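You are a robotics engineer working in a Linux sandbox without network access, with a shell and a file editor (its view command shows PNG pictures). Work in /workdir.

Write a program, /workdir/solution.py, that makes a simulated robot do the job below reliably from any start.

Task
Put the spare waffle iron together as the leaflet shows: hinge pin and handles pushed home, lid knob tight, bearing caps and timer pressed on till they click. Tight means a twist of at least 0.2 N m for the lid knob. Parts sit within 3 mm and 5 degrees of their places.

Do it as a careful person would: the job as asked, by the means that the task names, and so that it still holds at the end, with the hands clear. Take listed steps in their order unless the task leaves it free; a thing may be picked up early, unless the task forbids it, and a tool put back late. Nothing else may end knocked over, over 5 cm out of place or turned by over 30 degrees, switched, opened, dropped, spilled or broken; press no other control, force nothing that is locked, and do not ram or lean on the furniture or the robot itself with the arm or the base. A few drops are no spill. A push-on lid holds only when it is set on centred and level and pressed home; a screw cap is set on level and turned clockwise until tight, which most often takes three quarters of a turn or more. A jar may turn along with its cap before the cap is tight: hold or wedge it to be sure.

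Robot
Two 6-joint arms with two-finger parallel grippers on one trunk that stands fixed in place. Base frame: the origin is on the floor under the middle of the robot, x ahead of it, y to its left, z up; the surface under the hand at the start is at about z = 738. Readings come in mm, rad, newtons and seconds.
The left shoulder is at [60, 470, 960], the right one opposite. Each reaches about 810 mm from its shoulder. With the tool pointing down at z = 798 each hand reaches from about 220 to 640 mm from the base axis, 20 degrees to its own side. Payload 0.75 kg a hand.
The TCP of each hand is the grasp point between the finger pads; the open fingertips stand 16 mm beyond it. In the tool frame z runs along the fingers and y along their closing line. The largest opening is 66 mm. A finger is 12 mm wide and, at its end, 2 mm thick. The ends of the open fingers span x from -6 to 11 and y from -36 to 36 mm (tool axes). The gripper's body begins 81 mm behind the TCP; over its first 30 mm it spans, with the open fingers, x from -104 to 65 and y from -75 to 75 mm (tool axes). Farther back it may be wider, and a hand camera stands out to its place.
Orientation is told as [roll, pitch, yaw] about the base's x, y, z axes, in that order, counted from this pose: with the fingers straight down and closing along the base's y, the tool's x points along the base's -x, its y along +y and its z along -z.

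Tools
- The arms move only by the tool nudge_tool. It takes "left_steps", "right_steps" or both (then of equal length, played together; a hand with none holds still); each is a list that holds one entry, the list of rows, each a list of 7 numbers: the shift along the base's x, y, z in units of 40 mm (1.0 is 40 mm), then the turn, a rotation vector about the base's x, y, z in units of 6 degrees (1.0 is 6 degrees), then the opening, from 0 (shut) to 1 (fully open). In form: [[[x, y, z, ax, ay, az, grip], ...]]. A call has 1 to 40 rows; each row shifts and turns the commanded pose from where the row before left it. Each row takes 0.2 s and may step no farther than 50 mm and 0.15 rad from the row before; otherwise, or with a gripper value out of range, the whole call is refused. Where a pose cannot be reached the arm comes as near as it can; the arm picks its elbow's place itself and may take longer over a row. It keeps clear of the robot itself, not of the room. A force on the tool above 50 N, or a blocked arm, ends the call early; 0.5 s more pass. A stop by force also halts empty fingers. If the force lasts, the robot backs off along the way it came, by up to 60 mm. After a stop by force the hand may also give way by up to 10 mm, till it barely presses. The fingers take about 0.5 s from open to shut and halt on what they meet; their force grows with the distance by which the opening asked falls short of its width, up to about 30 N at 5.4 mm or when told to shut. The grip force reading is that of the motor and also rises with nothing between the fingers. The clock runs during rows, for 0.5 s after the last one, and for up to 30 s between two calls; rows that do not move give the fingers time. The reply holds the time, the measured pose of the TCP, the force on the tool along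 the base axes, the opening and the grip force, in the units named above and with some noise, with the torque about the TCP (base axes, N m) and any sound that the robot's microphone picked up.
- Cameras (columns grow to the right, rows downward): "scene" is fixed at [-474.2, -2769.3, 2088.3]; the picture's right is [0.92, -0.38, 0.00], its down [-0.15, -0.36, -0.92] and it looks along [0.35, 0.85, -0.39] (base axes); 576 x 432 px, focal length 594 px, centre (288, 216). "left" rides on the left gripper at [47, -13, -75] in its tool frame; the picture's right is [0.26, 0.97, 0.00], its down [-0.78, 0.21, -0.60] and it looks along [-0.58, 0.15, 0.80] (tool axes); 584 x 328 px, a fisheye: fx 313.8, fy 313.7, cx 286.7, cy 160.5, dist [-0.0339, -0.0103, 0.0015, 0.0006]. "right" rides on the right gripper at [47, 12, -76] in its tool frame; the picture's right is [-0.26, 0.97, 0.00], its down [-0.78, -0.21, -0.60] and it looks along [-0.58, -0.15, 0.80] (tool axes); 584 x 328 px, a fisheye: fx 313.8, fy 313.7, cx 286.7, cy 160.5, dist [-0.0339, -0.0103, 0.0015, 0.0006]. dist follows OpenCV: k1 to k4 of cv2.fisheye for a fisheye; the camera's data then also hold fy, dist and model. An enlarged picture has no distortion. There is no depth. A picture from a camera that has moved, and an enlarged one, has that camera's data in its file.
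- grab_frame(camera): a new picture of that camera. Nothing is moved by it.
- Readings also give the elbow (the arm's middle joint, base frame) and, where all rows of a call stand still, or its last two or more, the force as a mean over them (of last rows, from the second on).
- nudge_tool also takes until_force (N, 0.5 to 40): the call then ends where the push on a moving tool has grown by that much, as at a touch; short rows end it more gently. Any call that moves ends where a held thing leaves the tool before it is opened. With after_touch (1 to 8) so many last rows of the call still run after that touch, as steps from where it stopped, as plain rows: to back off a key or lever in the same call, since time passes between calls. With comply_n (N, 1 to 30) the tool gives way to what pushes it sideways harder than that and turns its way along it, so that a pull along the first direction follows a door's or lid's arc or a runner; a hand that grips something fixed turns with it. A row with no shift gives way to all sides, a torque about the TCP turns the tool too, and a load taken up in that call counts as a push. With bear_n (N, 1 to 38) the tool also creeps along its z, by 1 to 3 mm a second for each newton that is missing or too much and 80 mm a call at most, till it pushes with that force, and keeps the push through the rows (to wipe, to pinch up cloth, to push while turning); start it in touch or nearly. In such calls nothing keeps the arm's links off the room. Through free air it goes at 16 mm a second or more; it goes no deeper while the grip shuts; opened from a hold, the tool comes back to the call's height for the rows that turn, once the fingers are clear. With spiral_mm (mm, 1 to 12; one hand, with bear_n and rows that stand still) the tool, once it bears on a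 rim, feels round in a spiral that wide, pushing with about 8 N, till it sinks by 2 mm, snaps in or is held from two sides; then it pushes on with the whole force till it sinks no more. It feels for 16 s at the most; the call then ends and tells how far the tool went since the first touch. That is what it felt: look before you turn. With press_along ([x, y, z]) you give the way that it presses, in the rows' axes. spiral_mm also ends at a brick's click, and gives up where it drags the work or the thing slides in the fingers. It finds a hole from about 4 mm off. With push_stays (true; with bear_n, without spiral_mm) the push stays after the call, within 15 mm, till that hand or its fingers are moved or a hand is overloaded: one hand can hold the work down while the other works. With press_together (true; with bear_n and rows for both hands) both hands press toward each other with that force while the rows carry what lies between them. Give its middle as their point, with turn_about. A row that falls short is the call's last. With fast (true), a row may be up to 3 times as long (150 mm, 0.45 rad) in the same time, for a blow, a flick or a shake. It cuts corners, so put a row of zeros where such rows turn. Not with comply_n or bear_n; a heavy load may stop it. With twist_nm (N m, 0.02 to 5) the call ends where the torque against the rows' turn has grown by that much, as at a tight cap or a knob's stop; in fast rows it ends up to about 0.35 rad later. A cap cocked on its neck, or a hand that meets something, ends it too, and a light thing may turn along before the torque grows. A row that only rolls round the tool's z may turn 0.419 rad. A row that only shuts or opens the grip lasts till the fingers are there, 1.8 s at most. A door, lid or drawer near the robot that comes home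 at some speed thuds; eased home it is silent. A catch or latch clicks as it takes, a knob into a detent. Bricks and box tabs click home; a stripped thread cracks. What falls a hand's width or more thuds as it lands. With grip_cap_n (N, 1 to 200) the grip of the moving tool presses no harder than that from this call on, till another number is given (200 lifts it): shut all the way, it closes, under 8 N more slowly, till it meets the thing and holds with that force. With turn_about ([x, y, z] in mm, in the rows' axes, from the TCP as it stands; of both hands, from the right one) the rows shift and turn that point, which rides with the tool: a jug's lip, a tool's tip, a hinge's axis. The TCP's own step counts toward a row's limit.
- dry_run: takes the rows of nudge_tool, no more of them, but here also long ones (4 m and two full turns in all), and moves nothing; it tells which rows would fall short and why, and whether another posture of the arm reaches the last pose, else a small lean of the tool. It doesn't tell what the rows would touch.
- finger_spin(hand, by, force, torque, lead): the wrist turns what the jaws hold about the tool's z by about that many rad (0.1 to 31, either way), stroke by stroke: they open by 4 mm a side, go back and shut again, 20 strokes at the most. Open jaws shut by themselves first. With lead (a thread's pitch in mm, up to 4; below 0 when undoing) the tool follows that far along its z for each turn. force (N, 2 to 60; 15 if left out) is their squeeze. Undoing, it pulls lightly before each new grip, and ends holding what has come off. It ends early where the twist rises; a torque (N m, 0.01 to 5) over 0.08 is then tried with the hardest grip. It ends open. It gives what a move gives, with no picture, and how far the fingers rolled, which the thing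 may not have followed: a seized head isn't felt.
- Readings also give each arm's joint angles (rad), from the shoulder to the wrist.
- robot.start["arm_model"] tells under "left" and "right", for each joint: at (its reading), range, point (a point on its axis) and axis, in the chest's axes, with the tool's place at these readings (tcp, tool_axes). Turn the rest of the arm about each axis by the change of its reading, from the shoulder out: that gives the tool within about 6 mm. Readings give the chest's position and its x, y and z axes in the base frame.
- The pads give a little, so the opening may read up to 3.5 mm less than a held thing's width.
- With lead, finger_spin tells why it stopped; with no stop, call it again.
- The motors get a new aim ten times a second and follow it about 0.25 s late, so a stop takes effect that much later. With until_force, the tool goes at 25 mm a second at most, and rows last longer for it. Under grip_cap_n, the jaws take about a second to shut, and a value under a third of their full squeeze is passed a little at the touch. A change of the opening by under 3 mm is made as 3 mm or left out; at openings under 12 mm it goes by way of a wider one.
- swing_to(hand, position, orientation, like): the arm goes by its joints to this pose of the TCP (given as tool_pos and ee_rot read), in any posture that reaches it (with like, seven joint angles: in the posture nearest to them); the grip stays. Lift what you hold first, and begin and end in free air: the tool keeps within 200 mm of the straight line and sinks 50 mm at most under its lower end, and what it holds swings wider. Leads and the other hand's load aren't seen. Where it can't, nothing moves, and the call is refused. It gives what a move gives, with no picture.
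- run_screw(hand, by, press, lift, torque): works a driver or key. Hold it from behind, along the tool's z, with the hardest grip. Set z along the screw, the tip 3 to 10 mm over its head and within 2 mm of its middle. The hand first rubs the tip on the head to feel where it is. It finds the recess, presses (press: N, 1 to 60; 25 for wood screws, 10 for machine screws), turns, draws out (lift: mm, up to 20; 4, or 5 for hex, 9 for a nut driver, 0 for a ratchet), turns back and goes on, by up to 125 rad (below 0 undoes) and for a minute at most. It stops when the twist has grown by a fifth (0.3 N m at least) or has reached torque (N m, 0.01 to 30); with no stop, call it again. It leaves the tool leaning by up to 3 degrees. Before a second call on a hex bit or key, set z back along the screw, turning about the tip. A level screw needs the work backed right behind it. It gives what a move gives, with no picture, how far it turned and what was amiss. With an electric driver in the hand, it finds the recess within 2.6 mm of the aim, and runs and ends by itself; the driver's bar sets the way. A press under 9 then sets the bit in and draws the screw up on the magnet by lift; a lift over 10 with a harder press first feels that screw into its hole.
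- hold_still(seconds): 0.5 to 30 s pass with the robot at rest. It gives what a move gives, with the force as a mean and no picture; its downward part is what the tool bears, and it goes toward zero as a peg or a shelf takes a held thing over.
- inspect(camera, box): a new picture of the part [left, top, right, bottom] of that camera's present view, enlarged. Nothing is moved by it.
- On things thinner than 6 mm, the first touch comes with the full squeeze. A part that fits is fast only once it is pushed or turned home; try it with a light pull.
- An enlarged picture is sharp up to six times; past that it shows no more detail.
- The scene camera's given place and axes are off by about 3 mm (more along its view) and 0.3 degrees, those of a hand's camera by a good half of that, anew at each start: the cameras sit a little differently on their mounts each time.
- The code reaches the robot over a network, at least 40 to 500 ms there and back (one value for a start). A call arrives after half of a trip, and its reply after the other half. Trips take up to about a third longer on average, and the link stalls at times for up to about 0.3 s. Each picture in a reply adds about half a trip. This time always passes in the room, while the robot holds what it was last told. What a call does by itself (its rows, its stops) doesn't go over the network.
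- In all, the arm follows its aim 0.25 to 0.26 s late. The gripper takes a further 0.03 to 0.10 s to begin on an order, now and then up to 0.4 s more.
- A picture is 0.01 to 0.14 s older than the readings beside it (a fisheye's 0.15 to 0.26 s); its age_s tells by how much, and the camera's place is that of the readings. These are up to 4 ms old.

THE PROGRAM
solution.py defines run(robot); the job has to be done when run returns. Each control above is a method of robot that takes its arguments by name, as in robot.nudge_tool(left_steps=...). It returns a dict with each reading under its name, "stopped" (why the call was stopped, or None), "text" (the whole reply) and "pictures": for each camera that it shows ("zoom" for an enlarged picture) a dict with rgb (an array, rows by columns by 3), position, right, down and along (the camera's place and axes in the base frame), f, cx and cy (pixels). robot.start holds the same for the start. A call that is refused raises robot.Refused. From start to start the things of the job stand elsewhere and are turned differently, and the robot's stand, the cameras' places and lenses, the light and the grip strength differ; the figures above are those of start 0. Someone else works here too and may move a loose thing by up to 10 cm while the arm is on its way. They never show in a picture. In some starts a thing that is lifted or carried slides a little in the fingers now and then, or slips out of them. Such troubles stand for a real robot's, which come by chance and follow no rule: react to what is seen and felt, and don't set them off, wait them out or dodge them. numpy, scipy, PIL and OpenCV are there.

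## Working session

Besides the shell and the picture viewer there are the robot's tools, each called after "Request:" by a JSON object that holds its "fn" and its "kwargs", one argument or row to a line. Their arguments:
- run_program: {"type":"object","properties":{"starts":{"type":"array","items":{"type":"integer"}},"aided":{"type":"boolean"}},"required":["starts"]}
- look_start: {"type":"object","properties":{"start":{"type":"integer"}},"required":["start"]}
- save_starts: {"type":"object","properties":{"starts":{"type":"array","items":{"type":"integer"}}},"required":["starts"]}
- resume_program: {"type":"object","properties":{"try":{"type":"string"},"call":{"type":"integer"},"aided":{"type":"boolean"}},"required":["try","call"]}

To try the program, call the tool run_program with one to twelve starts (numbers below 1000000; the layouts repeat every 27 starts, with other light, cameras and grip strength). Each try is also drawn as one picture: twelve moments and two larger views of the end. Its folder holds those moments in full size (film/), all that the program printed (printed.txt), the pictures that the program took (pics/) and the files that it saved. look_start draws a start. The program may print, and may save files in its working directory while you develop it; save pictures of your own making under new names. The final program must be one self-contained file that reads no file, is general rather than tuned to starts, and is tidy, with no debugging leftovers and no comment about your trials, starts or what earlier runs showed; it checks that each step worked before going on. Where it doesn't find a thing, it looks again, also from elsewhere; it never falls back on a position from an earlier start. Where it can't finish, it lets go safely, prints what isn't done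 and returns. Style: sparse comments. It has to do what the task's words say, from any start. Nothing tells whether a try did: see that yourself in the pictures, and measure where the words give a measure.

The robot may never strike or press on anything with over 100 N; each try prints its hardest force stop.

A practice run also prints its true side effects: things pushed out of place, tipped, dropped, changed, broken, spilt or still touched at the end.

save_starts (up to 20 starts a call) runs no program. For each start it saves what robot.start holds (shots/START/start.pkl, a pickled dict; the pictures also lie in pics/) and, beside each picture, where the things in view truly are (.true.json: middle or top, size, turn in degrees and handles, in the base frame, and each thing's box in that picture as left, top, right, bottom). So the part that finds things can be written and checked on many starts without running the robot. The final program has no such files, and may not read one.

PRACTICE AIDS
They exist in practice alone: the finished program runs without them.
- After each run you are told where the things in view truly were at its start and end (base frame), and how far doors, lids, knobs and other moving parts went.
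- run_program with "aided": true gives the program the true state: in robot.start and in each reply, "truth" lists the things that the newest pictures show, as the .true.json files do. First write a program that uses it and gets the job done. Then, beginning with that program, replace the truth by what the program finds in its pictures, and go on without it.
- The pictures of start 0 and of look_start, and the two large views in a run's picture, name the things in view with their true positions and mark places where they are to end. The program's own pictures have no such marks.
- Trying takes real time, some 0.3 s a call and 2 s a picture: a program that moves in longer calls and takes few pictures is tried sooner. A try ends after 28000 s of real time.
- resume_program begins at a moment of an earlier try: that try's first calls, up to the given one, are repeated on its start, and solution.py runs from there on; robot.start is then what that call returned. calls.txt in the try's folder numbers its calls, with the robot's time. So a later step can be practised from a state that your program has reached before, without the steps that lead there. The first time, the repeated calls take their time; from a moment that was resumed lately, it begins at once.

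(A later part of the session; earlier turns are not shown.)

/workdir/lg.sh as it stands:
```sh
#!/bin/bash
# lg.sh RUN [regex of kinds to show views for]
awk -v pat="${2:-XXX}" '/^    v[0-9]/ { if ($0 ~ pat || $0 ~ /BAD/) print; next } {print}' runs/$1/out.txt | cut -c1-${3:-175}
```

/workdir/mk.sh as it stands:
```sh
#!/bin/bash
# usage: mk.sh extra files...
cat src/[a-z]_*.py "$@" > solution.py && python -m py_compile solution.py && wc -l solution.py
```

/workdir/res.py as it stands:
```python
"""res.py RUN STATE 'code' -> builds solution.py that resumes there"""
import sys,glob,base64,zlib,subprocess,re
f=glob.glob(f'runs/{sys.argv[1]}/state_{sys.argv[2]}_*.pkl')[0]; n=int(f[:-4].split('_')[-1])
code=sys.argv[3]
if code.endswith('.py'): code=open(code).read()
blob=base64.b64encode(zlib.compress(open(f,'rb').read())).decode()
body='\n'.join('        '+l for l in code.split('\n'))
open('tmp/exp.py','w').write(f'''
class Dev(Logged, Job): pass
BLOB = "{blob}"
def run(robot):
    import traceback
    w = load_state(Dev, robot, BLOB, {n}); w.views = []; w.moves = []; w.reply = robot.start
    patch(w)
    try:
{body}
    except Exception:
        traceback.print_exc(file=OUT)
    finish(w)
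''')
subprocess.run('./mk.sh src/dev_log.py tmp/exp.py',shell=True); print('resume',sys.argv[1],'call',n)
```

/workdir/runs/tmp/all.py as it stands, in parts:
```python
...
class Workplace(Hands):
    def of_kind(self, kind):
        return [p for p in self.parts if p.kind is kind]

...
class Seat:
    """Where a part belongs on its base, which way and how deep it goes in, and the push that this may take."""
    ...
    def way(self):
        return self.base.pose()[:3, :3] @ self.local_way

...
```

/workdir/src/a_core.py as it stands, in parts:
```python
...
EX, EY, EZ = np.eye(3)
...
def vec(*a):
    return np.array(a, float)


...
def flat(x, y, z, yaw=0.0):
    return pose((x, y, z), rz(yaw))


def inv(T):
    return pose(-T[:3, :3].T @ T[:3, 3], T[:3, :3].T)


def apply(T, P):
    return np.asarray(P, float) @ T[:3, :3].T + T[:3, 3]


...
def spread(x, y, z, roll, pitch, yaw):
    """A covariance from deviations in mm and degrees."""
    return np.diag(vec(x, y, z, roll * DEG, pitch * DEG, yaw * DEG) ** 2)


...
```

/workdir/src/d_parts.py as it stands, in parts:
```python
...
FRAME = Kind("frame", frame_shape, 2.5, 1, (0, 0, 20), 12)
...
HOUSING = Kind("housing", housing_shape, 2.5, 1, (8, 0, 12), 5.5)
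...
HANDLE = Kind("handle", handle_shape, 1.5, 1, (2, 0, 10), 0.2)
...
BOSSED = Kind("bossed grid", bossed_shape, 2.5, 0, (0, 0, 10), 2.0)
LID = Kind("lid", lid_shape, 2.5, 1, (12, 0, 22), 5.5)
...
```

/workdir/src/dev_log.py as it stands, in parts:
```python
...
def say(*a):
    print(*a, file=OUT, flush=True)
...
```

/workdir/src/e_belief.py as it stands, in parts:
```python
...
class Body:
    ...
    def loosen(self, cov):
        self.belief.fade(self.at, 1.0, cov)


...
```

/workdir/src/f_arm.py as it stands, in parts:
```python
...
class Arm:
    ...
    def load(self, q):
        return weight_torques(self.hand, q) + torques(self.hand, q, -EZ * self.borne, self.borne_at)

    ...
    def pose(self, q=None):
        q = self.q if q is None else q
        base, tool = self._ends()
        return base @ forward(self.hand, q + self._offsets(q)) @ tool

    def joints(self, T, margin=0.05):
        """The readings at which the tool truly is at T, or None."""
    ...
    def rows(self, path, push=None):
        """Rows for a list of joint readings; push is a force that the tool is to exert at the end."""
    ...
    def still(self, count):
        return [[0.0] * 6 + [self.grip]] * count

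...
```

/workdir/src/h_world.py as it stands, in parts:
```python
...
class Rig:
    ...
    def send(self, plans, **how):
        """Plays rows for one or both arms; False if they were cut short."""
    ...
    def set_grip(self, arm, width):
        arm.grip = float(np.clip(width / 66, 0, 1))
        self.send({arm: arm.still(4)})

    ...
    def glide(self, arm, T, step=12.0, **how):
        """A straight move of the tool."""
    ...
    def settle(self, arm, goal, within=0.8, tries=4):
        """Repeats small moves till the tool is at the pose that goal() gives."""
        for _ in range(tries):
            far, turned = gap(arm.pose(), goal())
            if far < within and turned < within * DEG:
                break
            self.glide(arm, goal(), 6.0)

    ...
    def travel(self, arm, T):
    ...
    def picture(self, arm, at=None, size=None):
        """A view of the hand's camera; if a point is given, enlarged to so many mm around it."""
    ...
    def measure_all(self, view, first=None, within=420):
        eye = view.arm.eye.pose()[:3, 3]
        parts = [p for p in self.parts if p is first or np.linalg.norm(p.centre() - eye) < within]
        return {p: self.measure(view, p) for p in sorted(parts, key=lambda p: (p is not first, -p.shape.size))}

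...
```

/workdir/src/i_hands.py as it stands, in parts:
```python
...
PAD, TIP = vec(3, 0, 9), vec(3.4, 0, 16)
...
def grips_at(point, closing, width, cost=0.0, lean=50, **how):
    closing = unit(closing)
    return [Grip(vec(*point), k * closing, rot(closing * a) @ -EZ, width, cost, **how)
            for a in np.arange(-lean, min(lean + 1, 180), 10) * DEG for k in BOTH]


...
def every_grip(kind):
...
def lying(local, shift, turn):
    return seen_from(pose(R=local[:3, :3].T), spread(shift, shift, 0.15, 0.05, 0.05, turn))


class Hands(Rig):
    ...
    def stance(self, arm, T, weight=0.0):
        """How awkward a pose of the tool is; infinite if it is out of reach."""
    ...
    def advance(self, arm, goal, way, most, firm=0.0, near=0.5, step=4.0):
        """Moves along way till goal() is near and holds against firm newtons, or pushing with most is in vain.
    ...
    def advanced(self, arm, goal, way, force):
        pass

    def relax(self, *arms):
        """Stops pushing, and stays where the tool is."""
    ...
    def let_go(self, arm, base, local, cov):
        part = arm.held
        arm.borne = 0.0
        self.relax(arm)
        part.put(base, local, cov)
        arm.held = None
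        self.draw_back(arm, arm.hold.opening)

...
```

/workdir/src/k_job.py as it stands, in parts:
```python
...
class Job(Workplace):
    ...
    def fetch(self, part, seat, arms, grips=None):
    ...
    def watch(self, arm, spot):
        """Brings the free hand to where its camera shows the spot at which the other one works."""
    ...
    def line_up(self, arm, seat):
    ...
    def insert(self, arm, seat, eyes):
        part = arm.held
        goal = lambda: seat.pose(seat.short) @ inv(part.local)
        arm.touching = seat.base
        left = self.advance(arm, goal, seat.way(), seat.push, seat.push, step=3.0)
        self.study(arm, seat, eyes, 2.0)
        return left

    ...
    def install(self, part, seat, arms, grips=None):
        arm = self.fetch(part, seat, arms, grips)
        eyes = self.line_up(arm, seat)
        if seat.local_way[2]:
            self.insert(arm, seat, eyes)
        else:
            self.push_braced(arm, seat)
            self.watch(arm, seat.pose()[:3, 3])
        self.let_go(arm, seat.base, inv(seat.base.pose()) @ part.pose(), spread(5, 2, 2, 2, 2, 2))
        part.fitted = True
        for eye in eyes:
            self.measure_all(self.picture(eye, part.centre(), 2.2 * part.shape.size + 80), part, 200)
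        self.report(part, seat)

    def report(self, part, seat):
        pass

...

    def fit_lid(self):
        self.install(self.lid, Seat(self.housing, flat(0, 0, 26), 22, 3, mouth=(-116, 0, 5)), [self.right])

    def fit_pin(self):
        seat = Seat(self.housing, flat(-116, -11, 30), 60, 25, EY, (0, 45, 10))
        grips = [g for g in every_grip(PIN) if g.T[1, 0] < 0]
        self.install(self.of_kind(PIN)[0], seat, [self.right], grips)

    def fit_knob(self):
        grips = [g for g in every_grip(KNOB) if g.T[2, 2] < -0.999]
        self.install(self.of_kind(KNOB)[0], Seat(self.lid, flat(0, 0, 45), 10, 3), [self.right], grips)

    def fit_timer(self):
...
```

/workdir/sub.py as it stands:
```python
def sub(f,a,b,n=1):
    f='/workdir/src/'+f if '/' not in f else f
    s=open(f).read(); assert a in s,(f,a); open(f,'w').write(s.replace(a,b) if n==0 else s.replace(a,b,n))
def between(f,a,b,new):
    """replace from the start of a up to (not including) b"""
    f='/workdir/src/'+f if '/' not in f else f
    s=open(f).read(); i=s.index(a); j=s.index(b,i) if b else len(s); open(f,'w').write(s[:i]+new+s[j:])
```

```bash
cd /workdir; ./lg.sh 022_start24 XXX 170 | sed "s/array//g; s/'frame': ([^)]*), //"
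```

```text
      adv c563 r F0.0 left 50.4 off (5.3 -50.1 -0.8 | -0.1 0.1 -0.1) w0.0 f[ 3. -2.  3.] dq[ 0.5  0.7  0.2  0.2  0.4 -0.2]
      adv c564 r F0.0 left 49.4 off (6.0 -49.0 -0.3 | -0.0 -0.2 -0.1) w0.0 f[12. -3. -4.] dq[ 0.6 -0.6  0.3  0.   0.3  0.2]
      adv c565 r F2.0 left 44.1 off (4.8 -43.8 0.8 | 0.3 -0.1 0.4) w0.0 f[ 8. -2. -4.] dq[ 0.7 -0.5  0.2 -0.1  0.4  0.3]
      adv c566 r F2.0 left 37.6 off (4.3 -37.4 -0.3 | 0.4 0.0 0.6) w0.0 f[12. -3. -4.] dq[ 0.5 -0.8  0.3 -0.1  0.1  0.5]
      adv c567 r F2.0 left 32.1 off (3.6 -31.9 0.3 | 0.4 0.1 0.8) w0.0 f[12. -2. -5.] dq[ 0.6 -0.8  0.5  0.  -0.1  0.5]
      adv c568 r F2.0 left 26.3 off (2.9 -26.1 0.1 | 0.4 0.1 0.7) w0.0 f[12. -4. -3.] dq[ 0.6 -0.8  0.4  0.  -0.   0.5]
      adv c569 r F2.0 left 20.4 off (2.0 -20.3 0.2 | 0.5 0.1 1.0) w0.0 f[13. -3. -4.] dq[ 0.6 -0.8  0.5  0.  -0.3  0.7]
      adv c570 r F2.0 left 14.7 off (1.3 -14.7 0.3 | 0.4 0.1 0.9) w0.0 f[13. -2. -4.] dq[ 0.6 -0.8  0.4  0.1 -0.2  0.6]
      adv c571 r F2.0 left 9.7 off (0.9 -9.7 0.3 | 0.4 0.1 0.8) w0.0 f[ 9. -2. -5.] dq[ 0.7 -0.8  0.5  0.1 -0.2  0.6]
      adv c572 r F2.0 left 9.6 off (2.1 -9.4 0.1 | -0.1 -0.1 -0.1) w0.0 f[12. -5. -4.] dq[ 1.3 -0.6  0.4  0.3  0.3  0.2]
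      adv c573 r F4.7 left 9.4 off (1.3 -9.3 0.1 | -0.0 -0.3 -0.2) w0.0 f[12. -7. -4.] dq[ 2.2 -0.4  0.1  0.5  0.7  0.4]
      adv c574 r F8.3 left 9.1 off (0.9 -9.0 0.3 | -0.1 -0.1 -0.1) w0.0 f[  7. -11.  -2.] dq[3.4 0.  0.1 1.  1.1 0.3]
      adv c575 r F13.0 left 8.9 off (0.3 -8.9 0.7 | 0.1 0.2 -0.1) w0.0 f[  3. -15.  -1.] dq[5.1 0.4 0.3 1.4 1.  0.2]
      truth poked {'housing': ([ 409., -164.,  880.]), 'handle': ([ 427., -343.,  875.])} 220.90275150758535
      adv c586 r F0.0 left 12.0 off (0.0 -1.2 12.0 | -0.0 0.1 -0.2) w0.0 f[-3. -2.  2.] dq[ 0.6  0.8 -0.  -0.7  0.2  0.8]
      adv c587 r F0.0 left 9.6 off (1.2 -0.7 9.6 | 0.0 -0.1 -0.1) w0.0 f[4. 1. 3.] dq[ 0.6  0.6  0.1 -0.6  0.2  0.8]
      adv c588 r F0.0 left 8.3 off (1.2 -0.7 8.3 | 0.1 -0.2 -0.1) w0.0 f[4. 2. 4.] dq[ 0.6  0.8  0.1 -0.6  0.2  0.9]
      adv c589 r F0.0 left 7.6 off (1.6 -0.4 7.6 | 0.1 -0.3 -0.1) w0.0 f[1. 1. 4.] dq[ 0.6  0.8  0.1 -0.6  0.2  0.9]
      adv c590 r F2.0 left 6.8 off (1.6 -0.4 6.8 | 0.1 -0.3 -0.1) w0.0 f[ 2. -0.  4.] dq[ 0.6  1.   0.2 -0.6  0.3  0.9]
      adv c591 r F2.0 left 6.8 off (1.6 -0.4 6.8 | 0.1 -0.3 -0.1) w0.0 f[2. 0. 7.] dq[ 0.6  1.1  0.3 -0.5  0.2  0.9]
stem top at 26.81301755254076
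      truth before {'housing': ([ 409., -164.,  880.]), 'handle': ([ 427., -343.,  875.])} 220.90275150758535
      adv c598 r F0.0 left 1.0 off (0.8 1.1 2.6 | 0.3 0.1 0.6) w0.0 f[10.  5. -2.] dq[ 0.4 -0.6  0.2 -0.6  0.1  0.8]
      tip [179.97   0.86  29.36]
      truth 181 {'housing': ([ 409., -164.,  880.]), 'handle': ([ 427., -343.,  875.])} 220.90275150758535
      adv c600 r F0.0 left 1.5 off (1.3 1.6 2.4 | 0.3 0.2 0.6) w0.0 f[ 9.  5. -3.] dq[ 0.4 -0.8  0.5 -0.6 -0.1  0.8]
      tip [182.45   1.39  29.17]
      truth 184 {'housing': ([ 409., -164.,  880.]), 'handle': ([ 427., -343.,  875.])} 220.90275150758535
      adv c602 r F0.0 left 2.8 off (0.5 2.8 2.6 | 0.3 0.2 0.5) w0.0 f[13.  6. -1.] dq[ 0.2 -0.8  0.5 -0.6 -0.1  0.5]
      tip [184.2    0.8   29.38]
      truth 187 {'housing': ([ 409., -164.,  880.]), 'handle': ([ 427., -345.,  875.])} 222.89282558693733
      adv c604 r F0.0 left 2.7 off (0.0 2.7 2.7 | 0.1 0.2 0.2) w0.0 f[13.  6. -2.] dq[ 0.1 -0.7  0.4 -0.5 -0.2  0.1]
      tip [187.28   0.27  29.49]
      truth 190 {'housing': ([ 409., -164.,  880.]), 'handle': ([ 427., -348.,  875.])} 225.87833837418594
      adv c606 r F0.0 left 2.5 off (-0.3 2.5 3.1 | 0.1 0.2 0.2) w0.0 f[11.  5. -2.] dq[ 0.1 -0.6  0.4 -0.5 -0.2  0.1]
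      tip [190.48  -0.06  29.9 ]
      truth 193 {'housing': ([ 409., -164.,  880.]), 'handle': ([ 427., -351.,  875.])} 228.8643127366132
      adv c608 r F0.0 left 2.6 off (-0.3 2.5 2.8 | 0.1 0.2 0.2) w0.0 f[12.  4. -2.] dq[ 0.1 -0.7  0.3 -0.5 -0.1  0.1]
      tip [193.41  -0.06  29.6 ]
      truth 196 {'housing': ([ 409., -164.,  880.]), 'handle': ([ 427., -354.,  875.])} 231.85072700935672
      adv c610 r F0.0 left 3.0 off (0.2 3.0 2.5 | 0.1 0.2 0.2) w0.0 f[13.  6. -2.] dq[ 0.1 -0.8  0.5 -0.5 -0.1  0. ]
      tip [195.99   0.48  29.31]
      truth 199 {'housing': ([ 409., -164.,  880.]), 'handle': ([ 428., -357.,  875.])} 234.93297811357408
      adv c618 r F0.0 left 25.2 off (2.7 -25.1 0.3 | 0.1 0.1 -0.0) w0.0 f[ 2. -0. -0.] dq[ 0.4  0.3 -0.   0.   0.6  0.4]
      adv c619 r F0.0 left 23.3 off (2.3 -23.2 0.1 | 0.2 0.2 0.0) w0.0 f[10. -2. -4.] dq[ 0.6 -0.5  0.1  0.1  0.1  0.6]
      adv c620 r F0.0 left 21.2 off (2.6 -21.0 -0.3 | 0.1 0.1 0.0) w0.0 f[11. -3. -4.] dq[ 0.5 -0.6  0.1  0.1  0.3  0.6]
      adv c621 r F0.0 left 19.1 off (2.0 -19.0 -0.7 | 0.2 0.1 0.0) w0.0 f[13. -2. -5.] dq[ 0.6 -0.6  0.  -0.   0.3  0.7]
      adv c622 r F0.0 left 16.5 off (1.9 -16.4 -0.4 | 0.2 0.2 0.1) w0.0 f[11. -2. -5.] dq[ 0.5 -0.6  0.1  0.   0.1  0.6]
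      adv c623 r F0.0 left 14.1 off (1.6 -14.0 0.1 | 0.1 0.1 0.1) w0.0 f[12. -3. -3.] dq[ 0.5 -0.5  0.1  0.1  0.2  0.6]
      adv c624 r F0.0 left 11.6 off (1.4 -11.5 -0.2 | 0.1 0.2 0.1) w0.0 f[12. -3. -5.] dq[ 0.5 -0.6  0.1  0.1  0.1  0.5]
      adv c625 r F0.0 left 9.7 off (1.6 -9.6 -0.2 | 0.1 0.2 0.0) w0.0 f[11. -2. -3.] dq[ 0.6 -0.6  0.2  0.1  0.1  0.5]
      adv c626 r F0.0 left 9.6 off (1.6 -9.5 -0.5 | -0.0 0.2 -0.1) w0.0 f[12. -4. -4.] dq[ 0.8 -0.6  0.2  0.3  0.2  0.5]
      adv c627 r F2.0 left 9.7 off (1.5 -9.6 0.5 | -0.0 0.1 -0.2) w0.0 f[ 8. -4. -5.] dq[ 1.4 -0.4  0.1  0.4  0.4  0.1]
      truth poked {'housing': ([ 408., -164.,  880.]), 'handle': ([ 426., -343.,  875.])} 220.90275150758535
      adv c635 r F0.0 left 9.0 off (-1.3 -0.4 9.0 | -0.1 0.0 0.0) w0.0 f[4. 2. 4.] dq[ 0.3  0.9 -0.  -0.3  0.2  0.3]
      adv c636 r F0.0 left 6.5 off (-1.1 -0.3 6.5 | -0.1 0.1 0.0) w0.0 f[-4. -3.  4.] dq[ 0.2  0.9 -0.5 -0.3 -0.   0.3]
      adv c637 r F0.0 left 6.7 off (0.2 -0.1 6.7 | 0.1 -0.2 -0.0) w0.0 f[-2. -2.  8.] dq[ 0.3  1.1 -0.2 -0.3 -0.2  0.3]
      adv c638 r F2.0 left 6.7 off (0.3 0.0 6.7 | 0.2 -0.2 0.2) w0.0 f[-4. -2.  9.] dq[ 0.4  1.2 -0.1 -0.4 -0.1  0.6]
stem top at 26.642563358809138
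      truth before {'housing': ([ 409., -164.,  880.]), 'handle': ([ 427., -343.,  875.])} 220.90275150758535
      adv c646 r F0.0 left 0.3 off (0.8 0.4 2.5 | 0.1 -0.1 0.0) w0.0 f[10.  5. -4.] dq[ 0.3 -0.7  0.2 -0.6  0.2  0.6]
      tip [180.66   0.87  29.16]
      truth 181 {'housing': ([ 409., -164.,  880.]), 'handle': ([ 427., -343.,  875.])} 220.90275150758535
      adv c648 r F0.0 left 1.0 off (1.6 1.2 3.6 | 0.1 -0.2 0.0) w0.0 f[10.  5. -2.] dq[ 0.3 -0.7  0.5 -0.6  0.1  0.5]
      tip [182.95   1.78  30.26]
      truth 184 {'housing': ([ 409., -164.,  880.]), 'handle': ([ 427., -344.,  875.])} 221.89776118017602
      adv c650 r F0.0 left 1.2 off (1.0 1.3 3.5 | 0.1 -0.1 0.0) w0.0 f[12.  7. -2.] dq[ 0.2 -0.7  0.5 -0.6 -0.   0.4]
      tip [185.83   1.15  30.17]
      truth 187 {'housing': ([ 409., -164.,  880.]), 'handle': ([ 427., -346.,  875.])} 223.8879438344693
      adv c652 r F0.0 left 1.2 off (0.7 1.2 4.2 | 0.1 -0.1 0.1) w0.0 f[11.  5. -2.] dq[ 0.2 -0.6  0.4 -0.6 -0.1  0.5]
      tip [188.82   0.84  30.88]
      truth 190 {'housing': ([ 409., -164.,  880.]), 'handle': ([ 428., -349.,  875.])} 226.9731163367437
      adv c654 r F0.0 left 0.7 off (0.8 0.8 3.5 | 0.0 -0.0 0.0) w0.0 f[12.  6. -2.] dq[ 0.3 -0.7  0.4 -0.6 -0.1  0.5]
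      tip [192.26   0.86  30.19]
      truth 193 {'housing': ([ 409., -164.,  880.]), 'handle': ([ 428., -353.,  875.])} 230.952625672824
      adv c656 r F0.0 left 1.0 off (0.6 1.1 3.5 | 0.0 -0.0 0.0) w0.0 f[11.  5. -1.] dq[ 0.2 -0.7  0.4 -0.6 -0.1  0.5]
      tip [194.97   0.68  30.09]
      truth 196 {'housing': ([ 409., -164.,  880.]), 'handle': ([ 428., -355.,  875.])} 232.94269978303421
      adv c658 r F0.0 left 1.0 off (0.3 1.1 3.4 | 0.0 -0.0 0.1) w0.0 f[10.  6. -2.] dq[ 0.2 -0.7  0.3 -0.6 -0.1  0.5]
      tip [197.98   0.47  30.  ]
      truth 199 {'housing': ([ 409., -164.,  880.]), 'handle': ([ 429., -359.,  875.])} 237.02295783912658
```

```bash
cd /workdir; grep -E "truth together|heard|stopped|mean force" runs/021_start24/out.txt | cut -c1-260; tail -5 runs/020_start24/printed.txt; python - <<'E'
import pickle,numpy as np
for r in ('020','021'):
  V=pickle.load(open(f'runs/{r}_start24/views.pkl','rb'))
  for v in V[-9:]:
    t=v['truth']; H=[T for k,T in t if k=='housing']; h=[T for k,T in t if k=='handle' and T[2,3]>800]; F=[T for k,T in t if k=='frame']
    if H and h: print(r,v['n'],(np.linalg.inv(H[0])@h[0])[:3,3].round(1), (np.linalg.inv(F[0])@H[0])[:3,3].round(1) if F else '')
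E
```

```text
   !! call 626 nudge_tool {'heard': 'pop'}
left_mean force: [-7.09, 16.3, 3.09]
right_mean force: [8.7, -6.54, -3.35]
      truth together 8 {'frame': array([ 407., -127.,  801.]), 'housing': array([ 410., -168.,  880.]), 'handle': array([ 426., -347.,  875.])} 220.71366113904642
left_mean force: [-13.21, 26.9, 7.64]
right_mean force: [12.32, -12.2, -4.1]
      truth together 15 {'frame': array([ 408., -129.,  801.]), 'housing': array([ 411., -170.,  880.]), 'handle': array([ 426., -349.,  875.])} 220.62739212046696
left_mean force: [-16.44, 33.41, 10.96]
right_mean force: [12.42, -17.82, -4.03]
      truth together 22 {'frame': array([ 412., -134.,  801.]), 'housing': array([ 415., -174.,  880.]), 'handle': array([ 427., -354.,  875.])} 221.3995565404749
   !! call 640 nudge_tool {'stopped': 'stopped in row 9 (right hand): the arm was blocked (hand on something outside); the commanded pose is now the measured one'}
left_mean force: [-18.81, 39.42, 14.01]
right_mean force: [12.42, -24.62, -4.08]
      truth together 30 {'frame': array([ 418., -139.,  801.]), 'housing': array([ 421., -180.,  880.]), 'handle': array([ 431., -360.,  875.])} 221.27756377319946
   !! call 642 nudge_tool {'stopped': 'stopped in row 11 (right hand): the arm was blocked (hand on something outside); the commanded pose is now the measured one'}
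left_mean force: [-12.56, 22.99, 7.6]
right_mean force: [7.75, -15.05, 0.18]
      truth together 38 {'frame': array([ 454., -150.,  801.]), 'housing': array([ 452., -191.,  880.]), 'handle': array([ 443., -371.,  875.])} 221.22485955050706
020 557 [262.1  -1.1   8. ] [ -0.7   0.8 106. ]
020 574 [220.9  -0.8  10. ] [ -0.7   0.8 106. ]
020 576 [220.9  -0.8  10. ] [ -0.7   0.8 106. ]
020 578 [2.21e+02 2.00e-01 1.00e+01] [ -0.8  -0.2 106. ]
020 580 [2.21e+02 2.00e-01 1.00e+01] [ -0.8  -0.2 106. ]
020 583 [220.9  -0.8   9. ] [-1.80e+00 -1.00e-01  1.06e+02]
020 585 [221.9  -0.9   9. ] [ -2.8   0.  106. ]
020 594 [220.9   2.3   9. ] [-6.90e+00  1.00e-01  1.04e+02]
020 597 [220.9   2.3   9. ] [-6.90e+00  1.00e-01  1.04e+02]
021 591 [241.   -0.9  10. ] [  1.3   0.6 106. ]
021 596 [241.   -0.9  10. ] [  1.3   0.6 106. ]
021 618 [220.9  -0.8  10. ] [ -0.8  -0.2 106. ]
021 624 [220.9  -0.8  10. ] [ -0.8  -0.2 106. ]
021 635 [220.7   0.3  10. ] [ 1.00e-01 -6.00e-01  1.06e+02]
021 637 [220.6  -0.7  10. ] [ 1.00e-01 -6.00e-01  1.06e+02]
021 639 [221.4  -0.6  10. ] [ -0.9   0.2 106. ]
021 641 [221.3   0.6  10. ] [1.00e-01 9.00e-01 1.06e+02]
021 643 [221.2   0.4  10. ] [0.00e+00 1.00e-01 1.06e+02]
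```

```bash
cd /workdir; cat > tmp/e.py <<'E'
arm, brace = w.right, w.left
seat = Seat(w.housing, flat(221, 0, 10), 66, 33, -EX, (-37, 0, 10)); way = seat.way()
part = [p for p in w.of_kind(HANDLE) if p.fitted][0]
def truth(tag):
    w.picture(arm)
    t = {k.name: np.array(t['centre']) for k, _, t in w.robot.truth if k in (HANDLE, HOUSING, FRAME) and t['centre'][2] > 790}
    say('      truth', tag, t, np.linalg.norm((t['handle'] - t['housing'])[:2]) + 41 if 'handle' in t and 'housing' in t else '')
w.set_grip(arm, 0)
w.frame.loosen(lying(w.frame.local, 3, 1)); w.housing.loosen(spread(5, 1, 2, 1, 1, 1)); w.measure_all(w.picture(arm), w.housing, 300)
part.local = seat.local
R = min((g.T[:3, :3] for g in grips_at((0, 0, 0), EX, 0, lean=0)), key=lambda R: w.stance(arm, w.housing.pose() @ pose((176, 0, 45), R)))
at = lambda x, z: w.housing.pose() @ pose(vec(x, 0, z) - R @ TIP, R)
w.travel(arm, at(180, 60)); w.measure_all(w.picture(arm), w.housing, 300)
w.glide(arm, at(180, 38), 4); w.settle(arm, lambda: at(180, 36))
arm.touching = part
w.advance(arm, lambda: at(180, 20), -EZ, -2, 0, step=2.0)
z = apply(inv(w.housing.pose()) @ arm.pose(), TIP)[2]; say('stem top at', z)
w.relax(arm); arm.touching = None
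w.settle(arm, lambda: at(180, z + 2.3), 0.6, 5); truth('before')
arm.touching = part
last = arm.joints(at(180, z + 2.3))
for x in range(183, 205, 3):
    q = arm.joints(at(x, z + 2.3)); arm.last = last
    w.send({arm: arm.rows(list(np.linspace(last, q, 4)[1:])) + arm.still(1)}); last = q
    w.advanced(arm, lambda: at(x, z), -way, 0); say('      tip', apply(inv(w.housing.pose()) @ arm.pose(), TIP)); truth(x)
E
python res.py 020_start24 s7 tmp/e.py
```

```text
2330 solution.py
resume 020_start24 call 597
```

Request:
{"fn": "resume_program", "kwargs": {
  "try": "020_start24",
  "call": 597,
  "aided": true
}}

```text
start 24: the program ran to its end; ended at 1113 s after 35 calls; force stops 0; side effects: iron grip1 is still touched; picture: runs/023_start24/film.png
truly, at the start (base frame, mm): waffle iron frame middle [633.0, -211.0, 801.0], turned -84.0 degrees; drip pan middle [691.0, -685.0, 765.0], turned -79.0 degrees; bearing block middle [437.0, -111.0, 769.0], turned -101.0 degrees; bearing block middle [483.0, -187.0, 769.0], turned -83.0 degrees; iron housing middle [367.0, 201.0, 774.0], turned -83.0 degrees; eared waffle grid middle [614.0, 105.0, 762.0], turned -84.0 degrees; bossed waffle grid middle [598.0, 346.0, 778.0], turned -77.0 degrees; iron lid middle [440.0, -622.0, 772.0], turned -85.0 degrees; hinge pin middle [359.0, -319.0, 759.0], turned -109.0 degrees; iron handle middle [478.0, -350.0, 759.0], turned -101.0 degrees; iron handle middle [589.0, -448.0, 759.0], turned -9.0 degrees; bearing cap middle [454.0, -45.0, 767.0], turned -74.0 degrees; bearing cap middle [315.0, -118.0, 767.0], turned -178.0 degrees; lid knob middle [429.0, -172.0, 760.0], turned 180.0 degrees; clip-on timer middle [705.0, -468.0, 759.0], turned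 -68.0 degrees
truly, at the end (base frame, mm): waffle iron frame middle [405.0, -126.0, 801.0], turned -84.0 degrees; drip pan middle [405.0, -125.0, 783.0], turned 95.0 degrees; bearing block middle [391.0, 23.0, 861.0], turned -84.0 degrees; iron housing middle [409.0, -167.0, 880.0], turned -85.0 degrees; eared waffle grid middle [614.0, 105.0, 762.0], turned -84.0 degrees; bossed waffle grid middle [598.0, 346.0, 778.0], turned -77.0 degrees; iron lid middle [440.0, -622.0, 772.0], turned -85.0 degrees; hinge pin middle [522.0, -673.0, 759.0], turned -23.0 degrees; iron handle middle [395.0, -717.0, 759.0], turned 97.0 degrees; iron handle middle [428.0, -361.0, 875.0], turned -85.0 degrees; bearing cap middle [391.0, 24.0, 873.0], turned -84.0 degrees; bearing cap middle [419.0, -275.0, 871.0], turned -83.0 degrees; lid knob middle [512.0, -764.0, 760.0], turned 97.0 degrees; clip-on timer middle [705.0, -468.0, 759.0], turned -68.0 degrees; leaflet middle [864.0, -201.0, 882.0], turned -84.0 degrees
```

```bash
cd /workdir; ./lg.sh 023_start24 XXX 170 | sed "s/array//g"
```

```text
      adv c604 r F0.0 left 13.0 off (-0.1 -0.1 13.0 | -0.1 0.4 -0.1) w0.0 f[-0.  1.  3.] dq[-0.1  0.5  0.7 -0.1 -0.6 -0.1]
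      adv c605 r F0.0 left 11.1 off (0.1 -0.0 11.1 | 0.1 -0.1 0.0) w0.0 f[4. 2. 5.] dq[-0.   0.5  0.4 -0.  -0.1 -0. ]
      adv c606 r F0.0 left 9.5 off (0.7 -0.3 9.5 | 0.0 -0.2 0.0) w0.0 f[ 2. -0.  5.] dq[ 0.   0.8  0.5  0.1 -0.1 -0. ]
      adv c607 r F0.0 left 7.5 off (0.3 -0.4 7.5 | 0.0 -0.3 -0.1) w0.0 f[2. 1. 6.] dq[ 0.   0.9  0.3  0.4  0.1 -0.2]
      adv c608 r F0.0 left 7.0 off (0.4 -0.4 7.0 | 0.0 -0.2 -0.1) w0.0 f[-2. -1.  7.] dq[ 0.   1.   0.3  0.4 -0.2 -0.2]
      adv c609 r F2.0 left 6.8 off (1.1 -0.4 6.8 | 0.2 -0.4 -0.1) w0.0 f[ 3.  0. 13.] dq[ 0.1  1.2  0.5  0.2 -0.1  0. ]
stem top at 26.785868463578783
      truth before {'frame': ([ 405., -125.,  801.]), 'housing': ([ 409., -167.,  880.]), 'handle': ([ 426., -346.,  875.])} 220.8054504179448
      adv c617 r F0.0 left 0.9 off (0.4 0.9 2.7 | 0.0 0.2 0.0) w0.0 f[10.  6. -2.] dq[-0.3 -0.7  0.7 -0.1 -0.4 -0.3]
      tip [182.     0.42  29.51]
      truth 183 {'frame': ([ 405., -125.,  801.]), 'housing': ([ 409., -167.,  880.]), 'handle': ([ 426., -346.,  875.])} 220.8054504179448
      adv c619 r F0.0 left 0.5 off (0.4 0.5 2.3 | -0.0 0.3 0.0) w0.0 f[11.  5. -2.] dq[-0.2 -0.8  0.7 -0.1 -0.5 -0.3]
      tip [185.44   0.37  29.13]
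      truth 186 {'frame': ([ 405., -125.,  801.]), 'housing': ([ 409., -167.,  880.]), 'handle': ([ 426., -346.,  875.])} 220.8054504179448
      adv c621 r F0.0 left 0.9 off (0.7 0.9 2.2 | -0.0 0.3 0.0) w0.0 f[12.  6. -1.] dq[-0.3 -0.9  0.8 -0.  -0.5 -0.3]
      tip [188.09   0.72  29.02]
      truth 189 {'frame': ([ 405., -125.,  801.]), 'housing': ([ 409., -167.,  880.]), 'handle': ([ 427., -347.,  875.])} 221.89776118017602
      adv c623 r F0.0 left 1.2 off (0.5 1.2 2.3 | -0.0 0.2 0.0) w0.0 f[12.  6. -2.] dq[-0.3 -0.8  0.8 -0.  -0.5 -0.4]
      tip [190.79   0.57  29.11]
      truth 192 {'frame': ([ 405., -125.,  801.]), 'housing': ([ 409., -167.,  880.]), 'handle': ([ 427., -350.,  875.])} 224.88311504866346
      adv c625 r F0.0 left 1.5 off (0.4 1.6 2.8 | -0.1 0.1 0.1) w0.0 f[11.  7. -2.] dq[-0.4 -0.8  0.8  0.1 -0.5 -0.5]
      tip [193.4    0.55  29.59]
      truth 195 {'frame': ([ 405., -125.,  801.]), 'housing': ([ 409., -167.,  880.]), 'handle': ([ 427., -352.,  875.])} 226.87361297397757
      adv c627 r F0.0 left 1.8 off (0.6 1.9 2.9 | 0.0 0.0 0.2) w0.0 f[12.  5. -0.] dq[-0.4 -0.7  0.7  0.  -0.3 -0.3]
      tip [196.11   0.73  29.68]
      truth 198 {'frame': ([ 405., -125.,  801.]), 'housing': ([ 409., -167.,  880.]), 'handle': ([ 427., -355.,  875.])} 229.85973631242842
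      adv c629 r F0.0 left 1.1 off (1.0 1.2 3.1 | 0.0 0.1 0.0) w0.0 f[11.  6. -0.] dq[-0.3 -0.7  0.8  0.  -0.4 -0.4]
      tip [199.84   1.07  29.81]
      truth 201 {'frame': ([ 405., -125.,  801.]), 'housing': ([ 409., -167.,  880.]), 'handle': ([ 428., -359.,  875.])} 233.93781381574738
      adv c631 r F0.0 left 1.3 off (1.0 1.3 3.5 | 0.0 0.1 0.0) w0.0 f[10.  5. -2.] dq[-0.3 -0.7  0.8  0.1 -0.5 -0.4]
      tip [202.64   1.11  30.2 ]
      truth 204 {'frame': ([ 405., -126.,  801.]), 'housing': ([ 409., -167.,  880.]), 'handle': ([ 428., -361.,  875.])} 235.92819190666086
```

```bash
cd /workdir; python - <<'E'
from sub import *
between('src/k_job.py','    def fit_lid(self):','    def fit_pin(self):','''    def fit_lid(self):
        x, y = apply(inv(self.housing.pose()), self.of_kind(BOSSED)[0].pose()[:3, 3])[:2]
        seat = Seat(self.housing, flat(x, y, 26, y / 116), 30, 2, mouth=(-116, 0, -8), short=19)
        arm = self.fetch(self.lid, seat, [self.right], [g for g in every_grip(LID) if g.T[0, 0] > 0])
        eyes = self.line_up(arm, seat)
        self.insert(arm, seat, eyes)
        self.report(self.lid, seat)
        seat.local, seat.short, seat.depth = flat(0, 0, 26), 0, 15
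        self.insert(arm, seat, eyes)
        self.finish_part(arm, seat, eyes)

''')
sub('src/k_job.py','''            self.watch(arm, seat.pose()[:3, 3])
        self.let_go(''','''            self.watch(arm, seat.pose()[:3, 3])
        self.finish_part(arm, seat, eyes)

    def finish_part(self, arm, seat, eyes):
        part = arm.held
        self.let_go(''')
E
grep -n "def fit_pin" src/k_job.py; python res.py 018_start24 s6 'run_steps(w, 7, 9)'
```

```text
273:    def fit_pin(self):
2317 solution.py
resume 018_start24 call 502
```

Request:
{"fn": "resume_program", "kwargs": {
  "try": "018_start24",
  "call": 502,
  "aided": true
}}

```text
start 24: the program ran to its end; ended at 1131 s after 123 calls; force stops 0; side effects: none; picture: runs/024_start24/film.png
truly, at the start (base frame, mm): waffle iron frame middle [633.0, -211.0, 801.0], turned -84.0 degrees; drip pan middle [691.0, -685.0, 765.0], turned -79.0 degrees; bearing block middle [437.0, -111.0, 769.0], turned -101.0 degrees; bearing block middle [483.0, -187.0, 769.0], turned -83.0 degrees; iron housing middle [367.0, 201.0, 774.0], turned -83.0 degrees; eared waffle grid middle [614.0, 105.0, 762.0], turned -84.0 degrees; bossed waffle grid middle [598.0, 346.0, 778.0], turned -77.0 degrees; iron lid middle [440.0, -622.0, 772.0], turned -85.0 degrees; hinge pin middle [359.0, -319.0, 759.0], turned -109.0 degrees; iron handle middle [478.0, -350.0, 759.0], turned -101.0 degrees; iron handle middle [589.0, -448.0, 759.0], turned -9.0 degrees; bearing cap middle [454.0, -45.0, 767.0], turned -74.0 degrees; bearing cap middle [315.0, -118.0, 767.0], turned -178.0 degrees; lid knob middle [429.0, -172.0, 760.0], turned 180.0 degrees; clip-on timer middle [705.0, -468.0, 759.0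], turned -68.0 degrees
truly, at the end (base frame, mm): waffle iron frame middle [404.0, -123.0, 801.0], turned -84.0 degrees; drip pan middle [405.0, -123.0, 783.0], turned 96.0 degrees; bearing block middle [419.0, -272.0, 861.0], turned -84.0 degrees; iron housing middle [409.0, -163.0, 880.0], turned -84.0 degrees; eared waffle grid middle [405.0, -122.0, 872.0], turned -84.0 degrees; bossed waffle grid middle [406.0, -123.0, 909.0], turned 156.0 degrees; iron lid middle [413.0, -186.0, 910.0], turned -84.0 degrees; hinge pin middle [522.0, -673.0, 759.0], turned -23.0 degrees; iron handle middle [395.0, -717.0, 759.0], turned 97.0 degrees; iron handle middle [589.0, -448.0, 759.0], turned -9.0 degrees; bearing cap middle [389.0, 26.0, 871.0], turned -85.0 degrees; bearing cap middle [419.0, -273.0, 871.0], turned -83.0 degrees; lid knob middle [512.0, -764.0, 760.0], turned 97.0 degrees; clip-on timer middle [705.0, -468.0, 759.0], turned -68.0 degrees
truly, parts that move: high chair tray turns from 0 (shut) to 95 (open) degrees: -0 at the start, -0 to -0 on the way, -0 at the end
```

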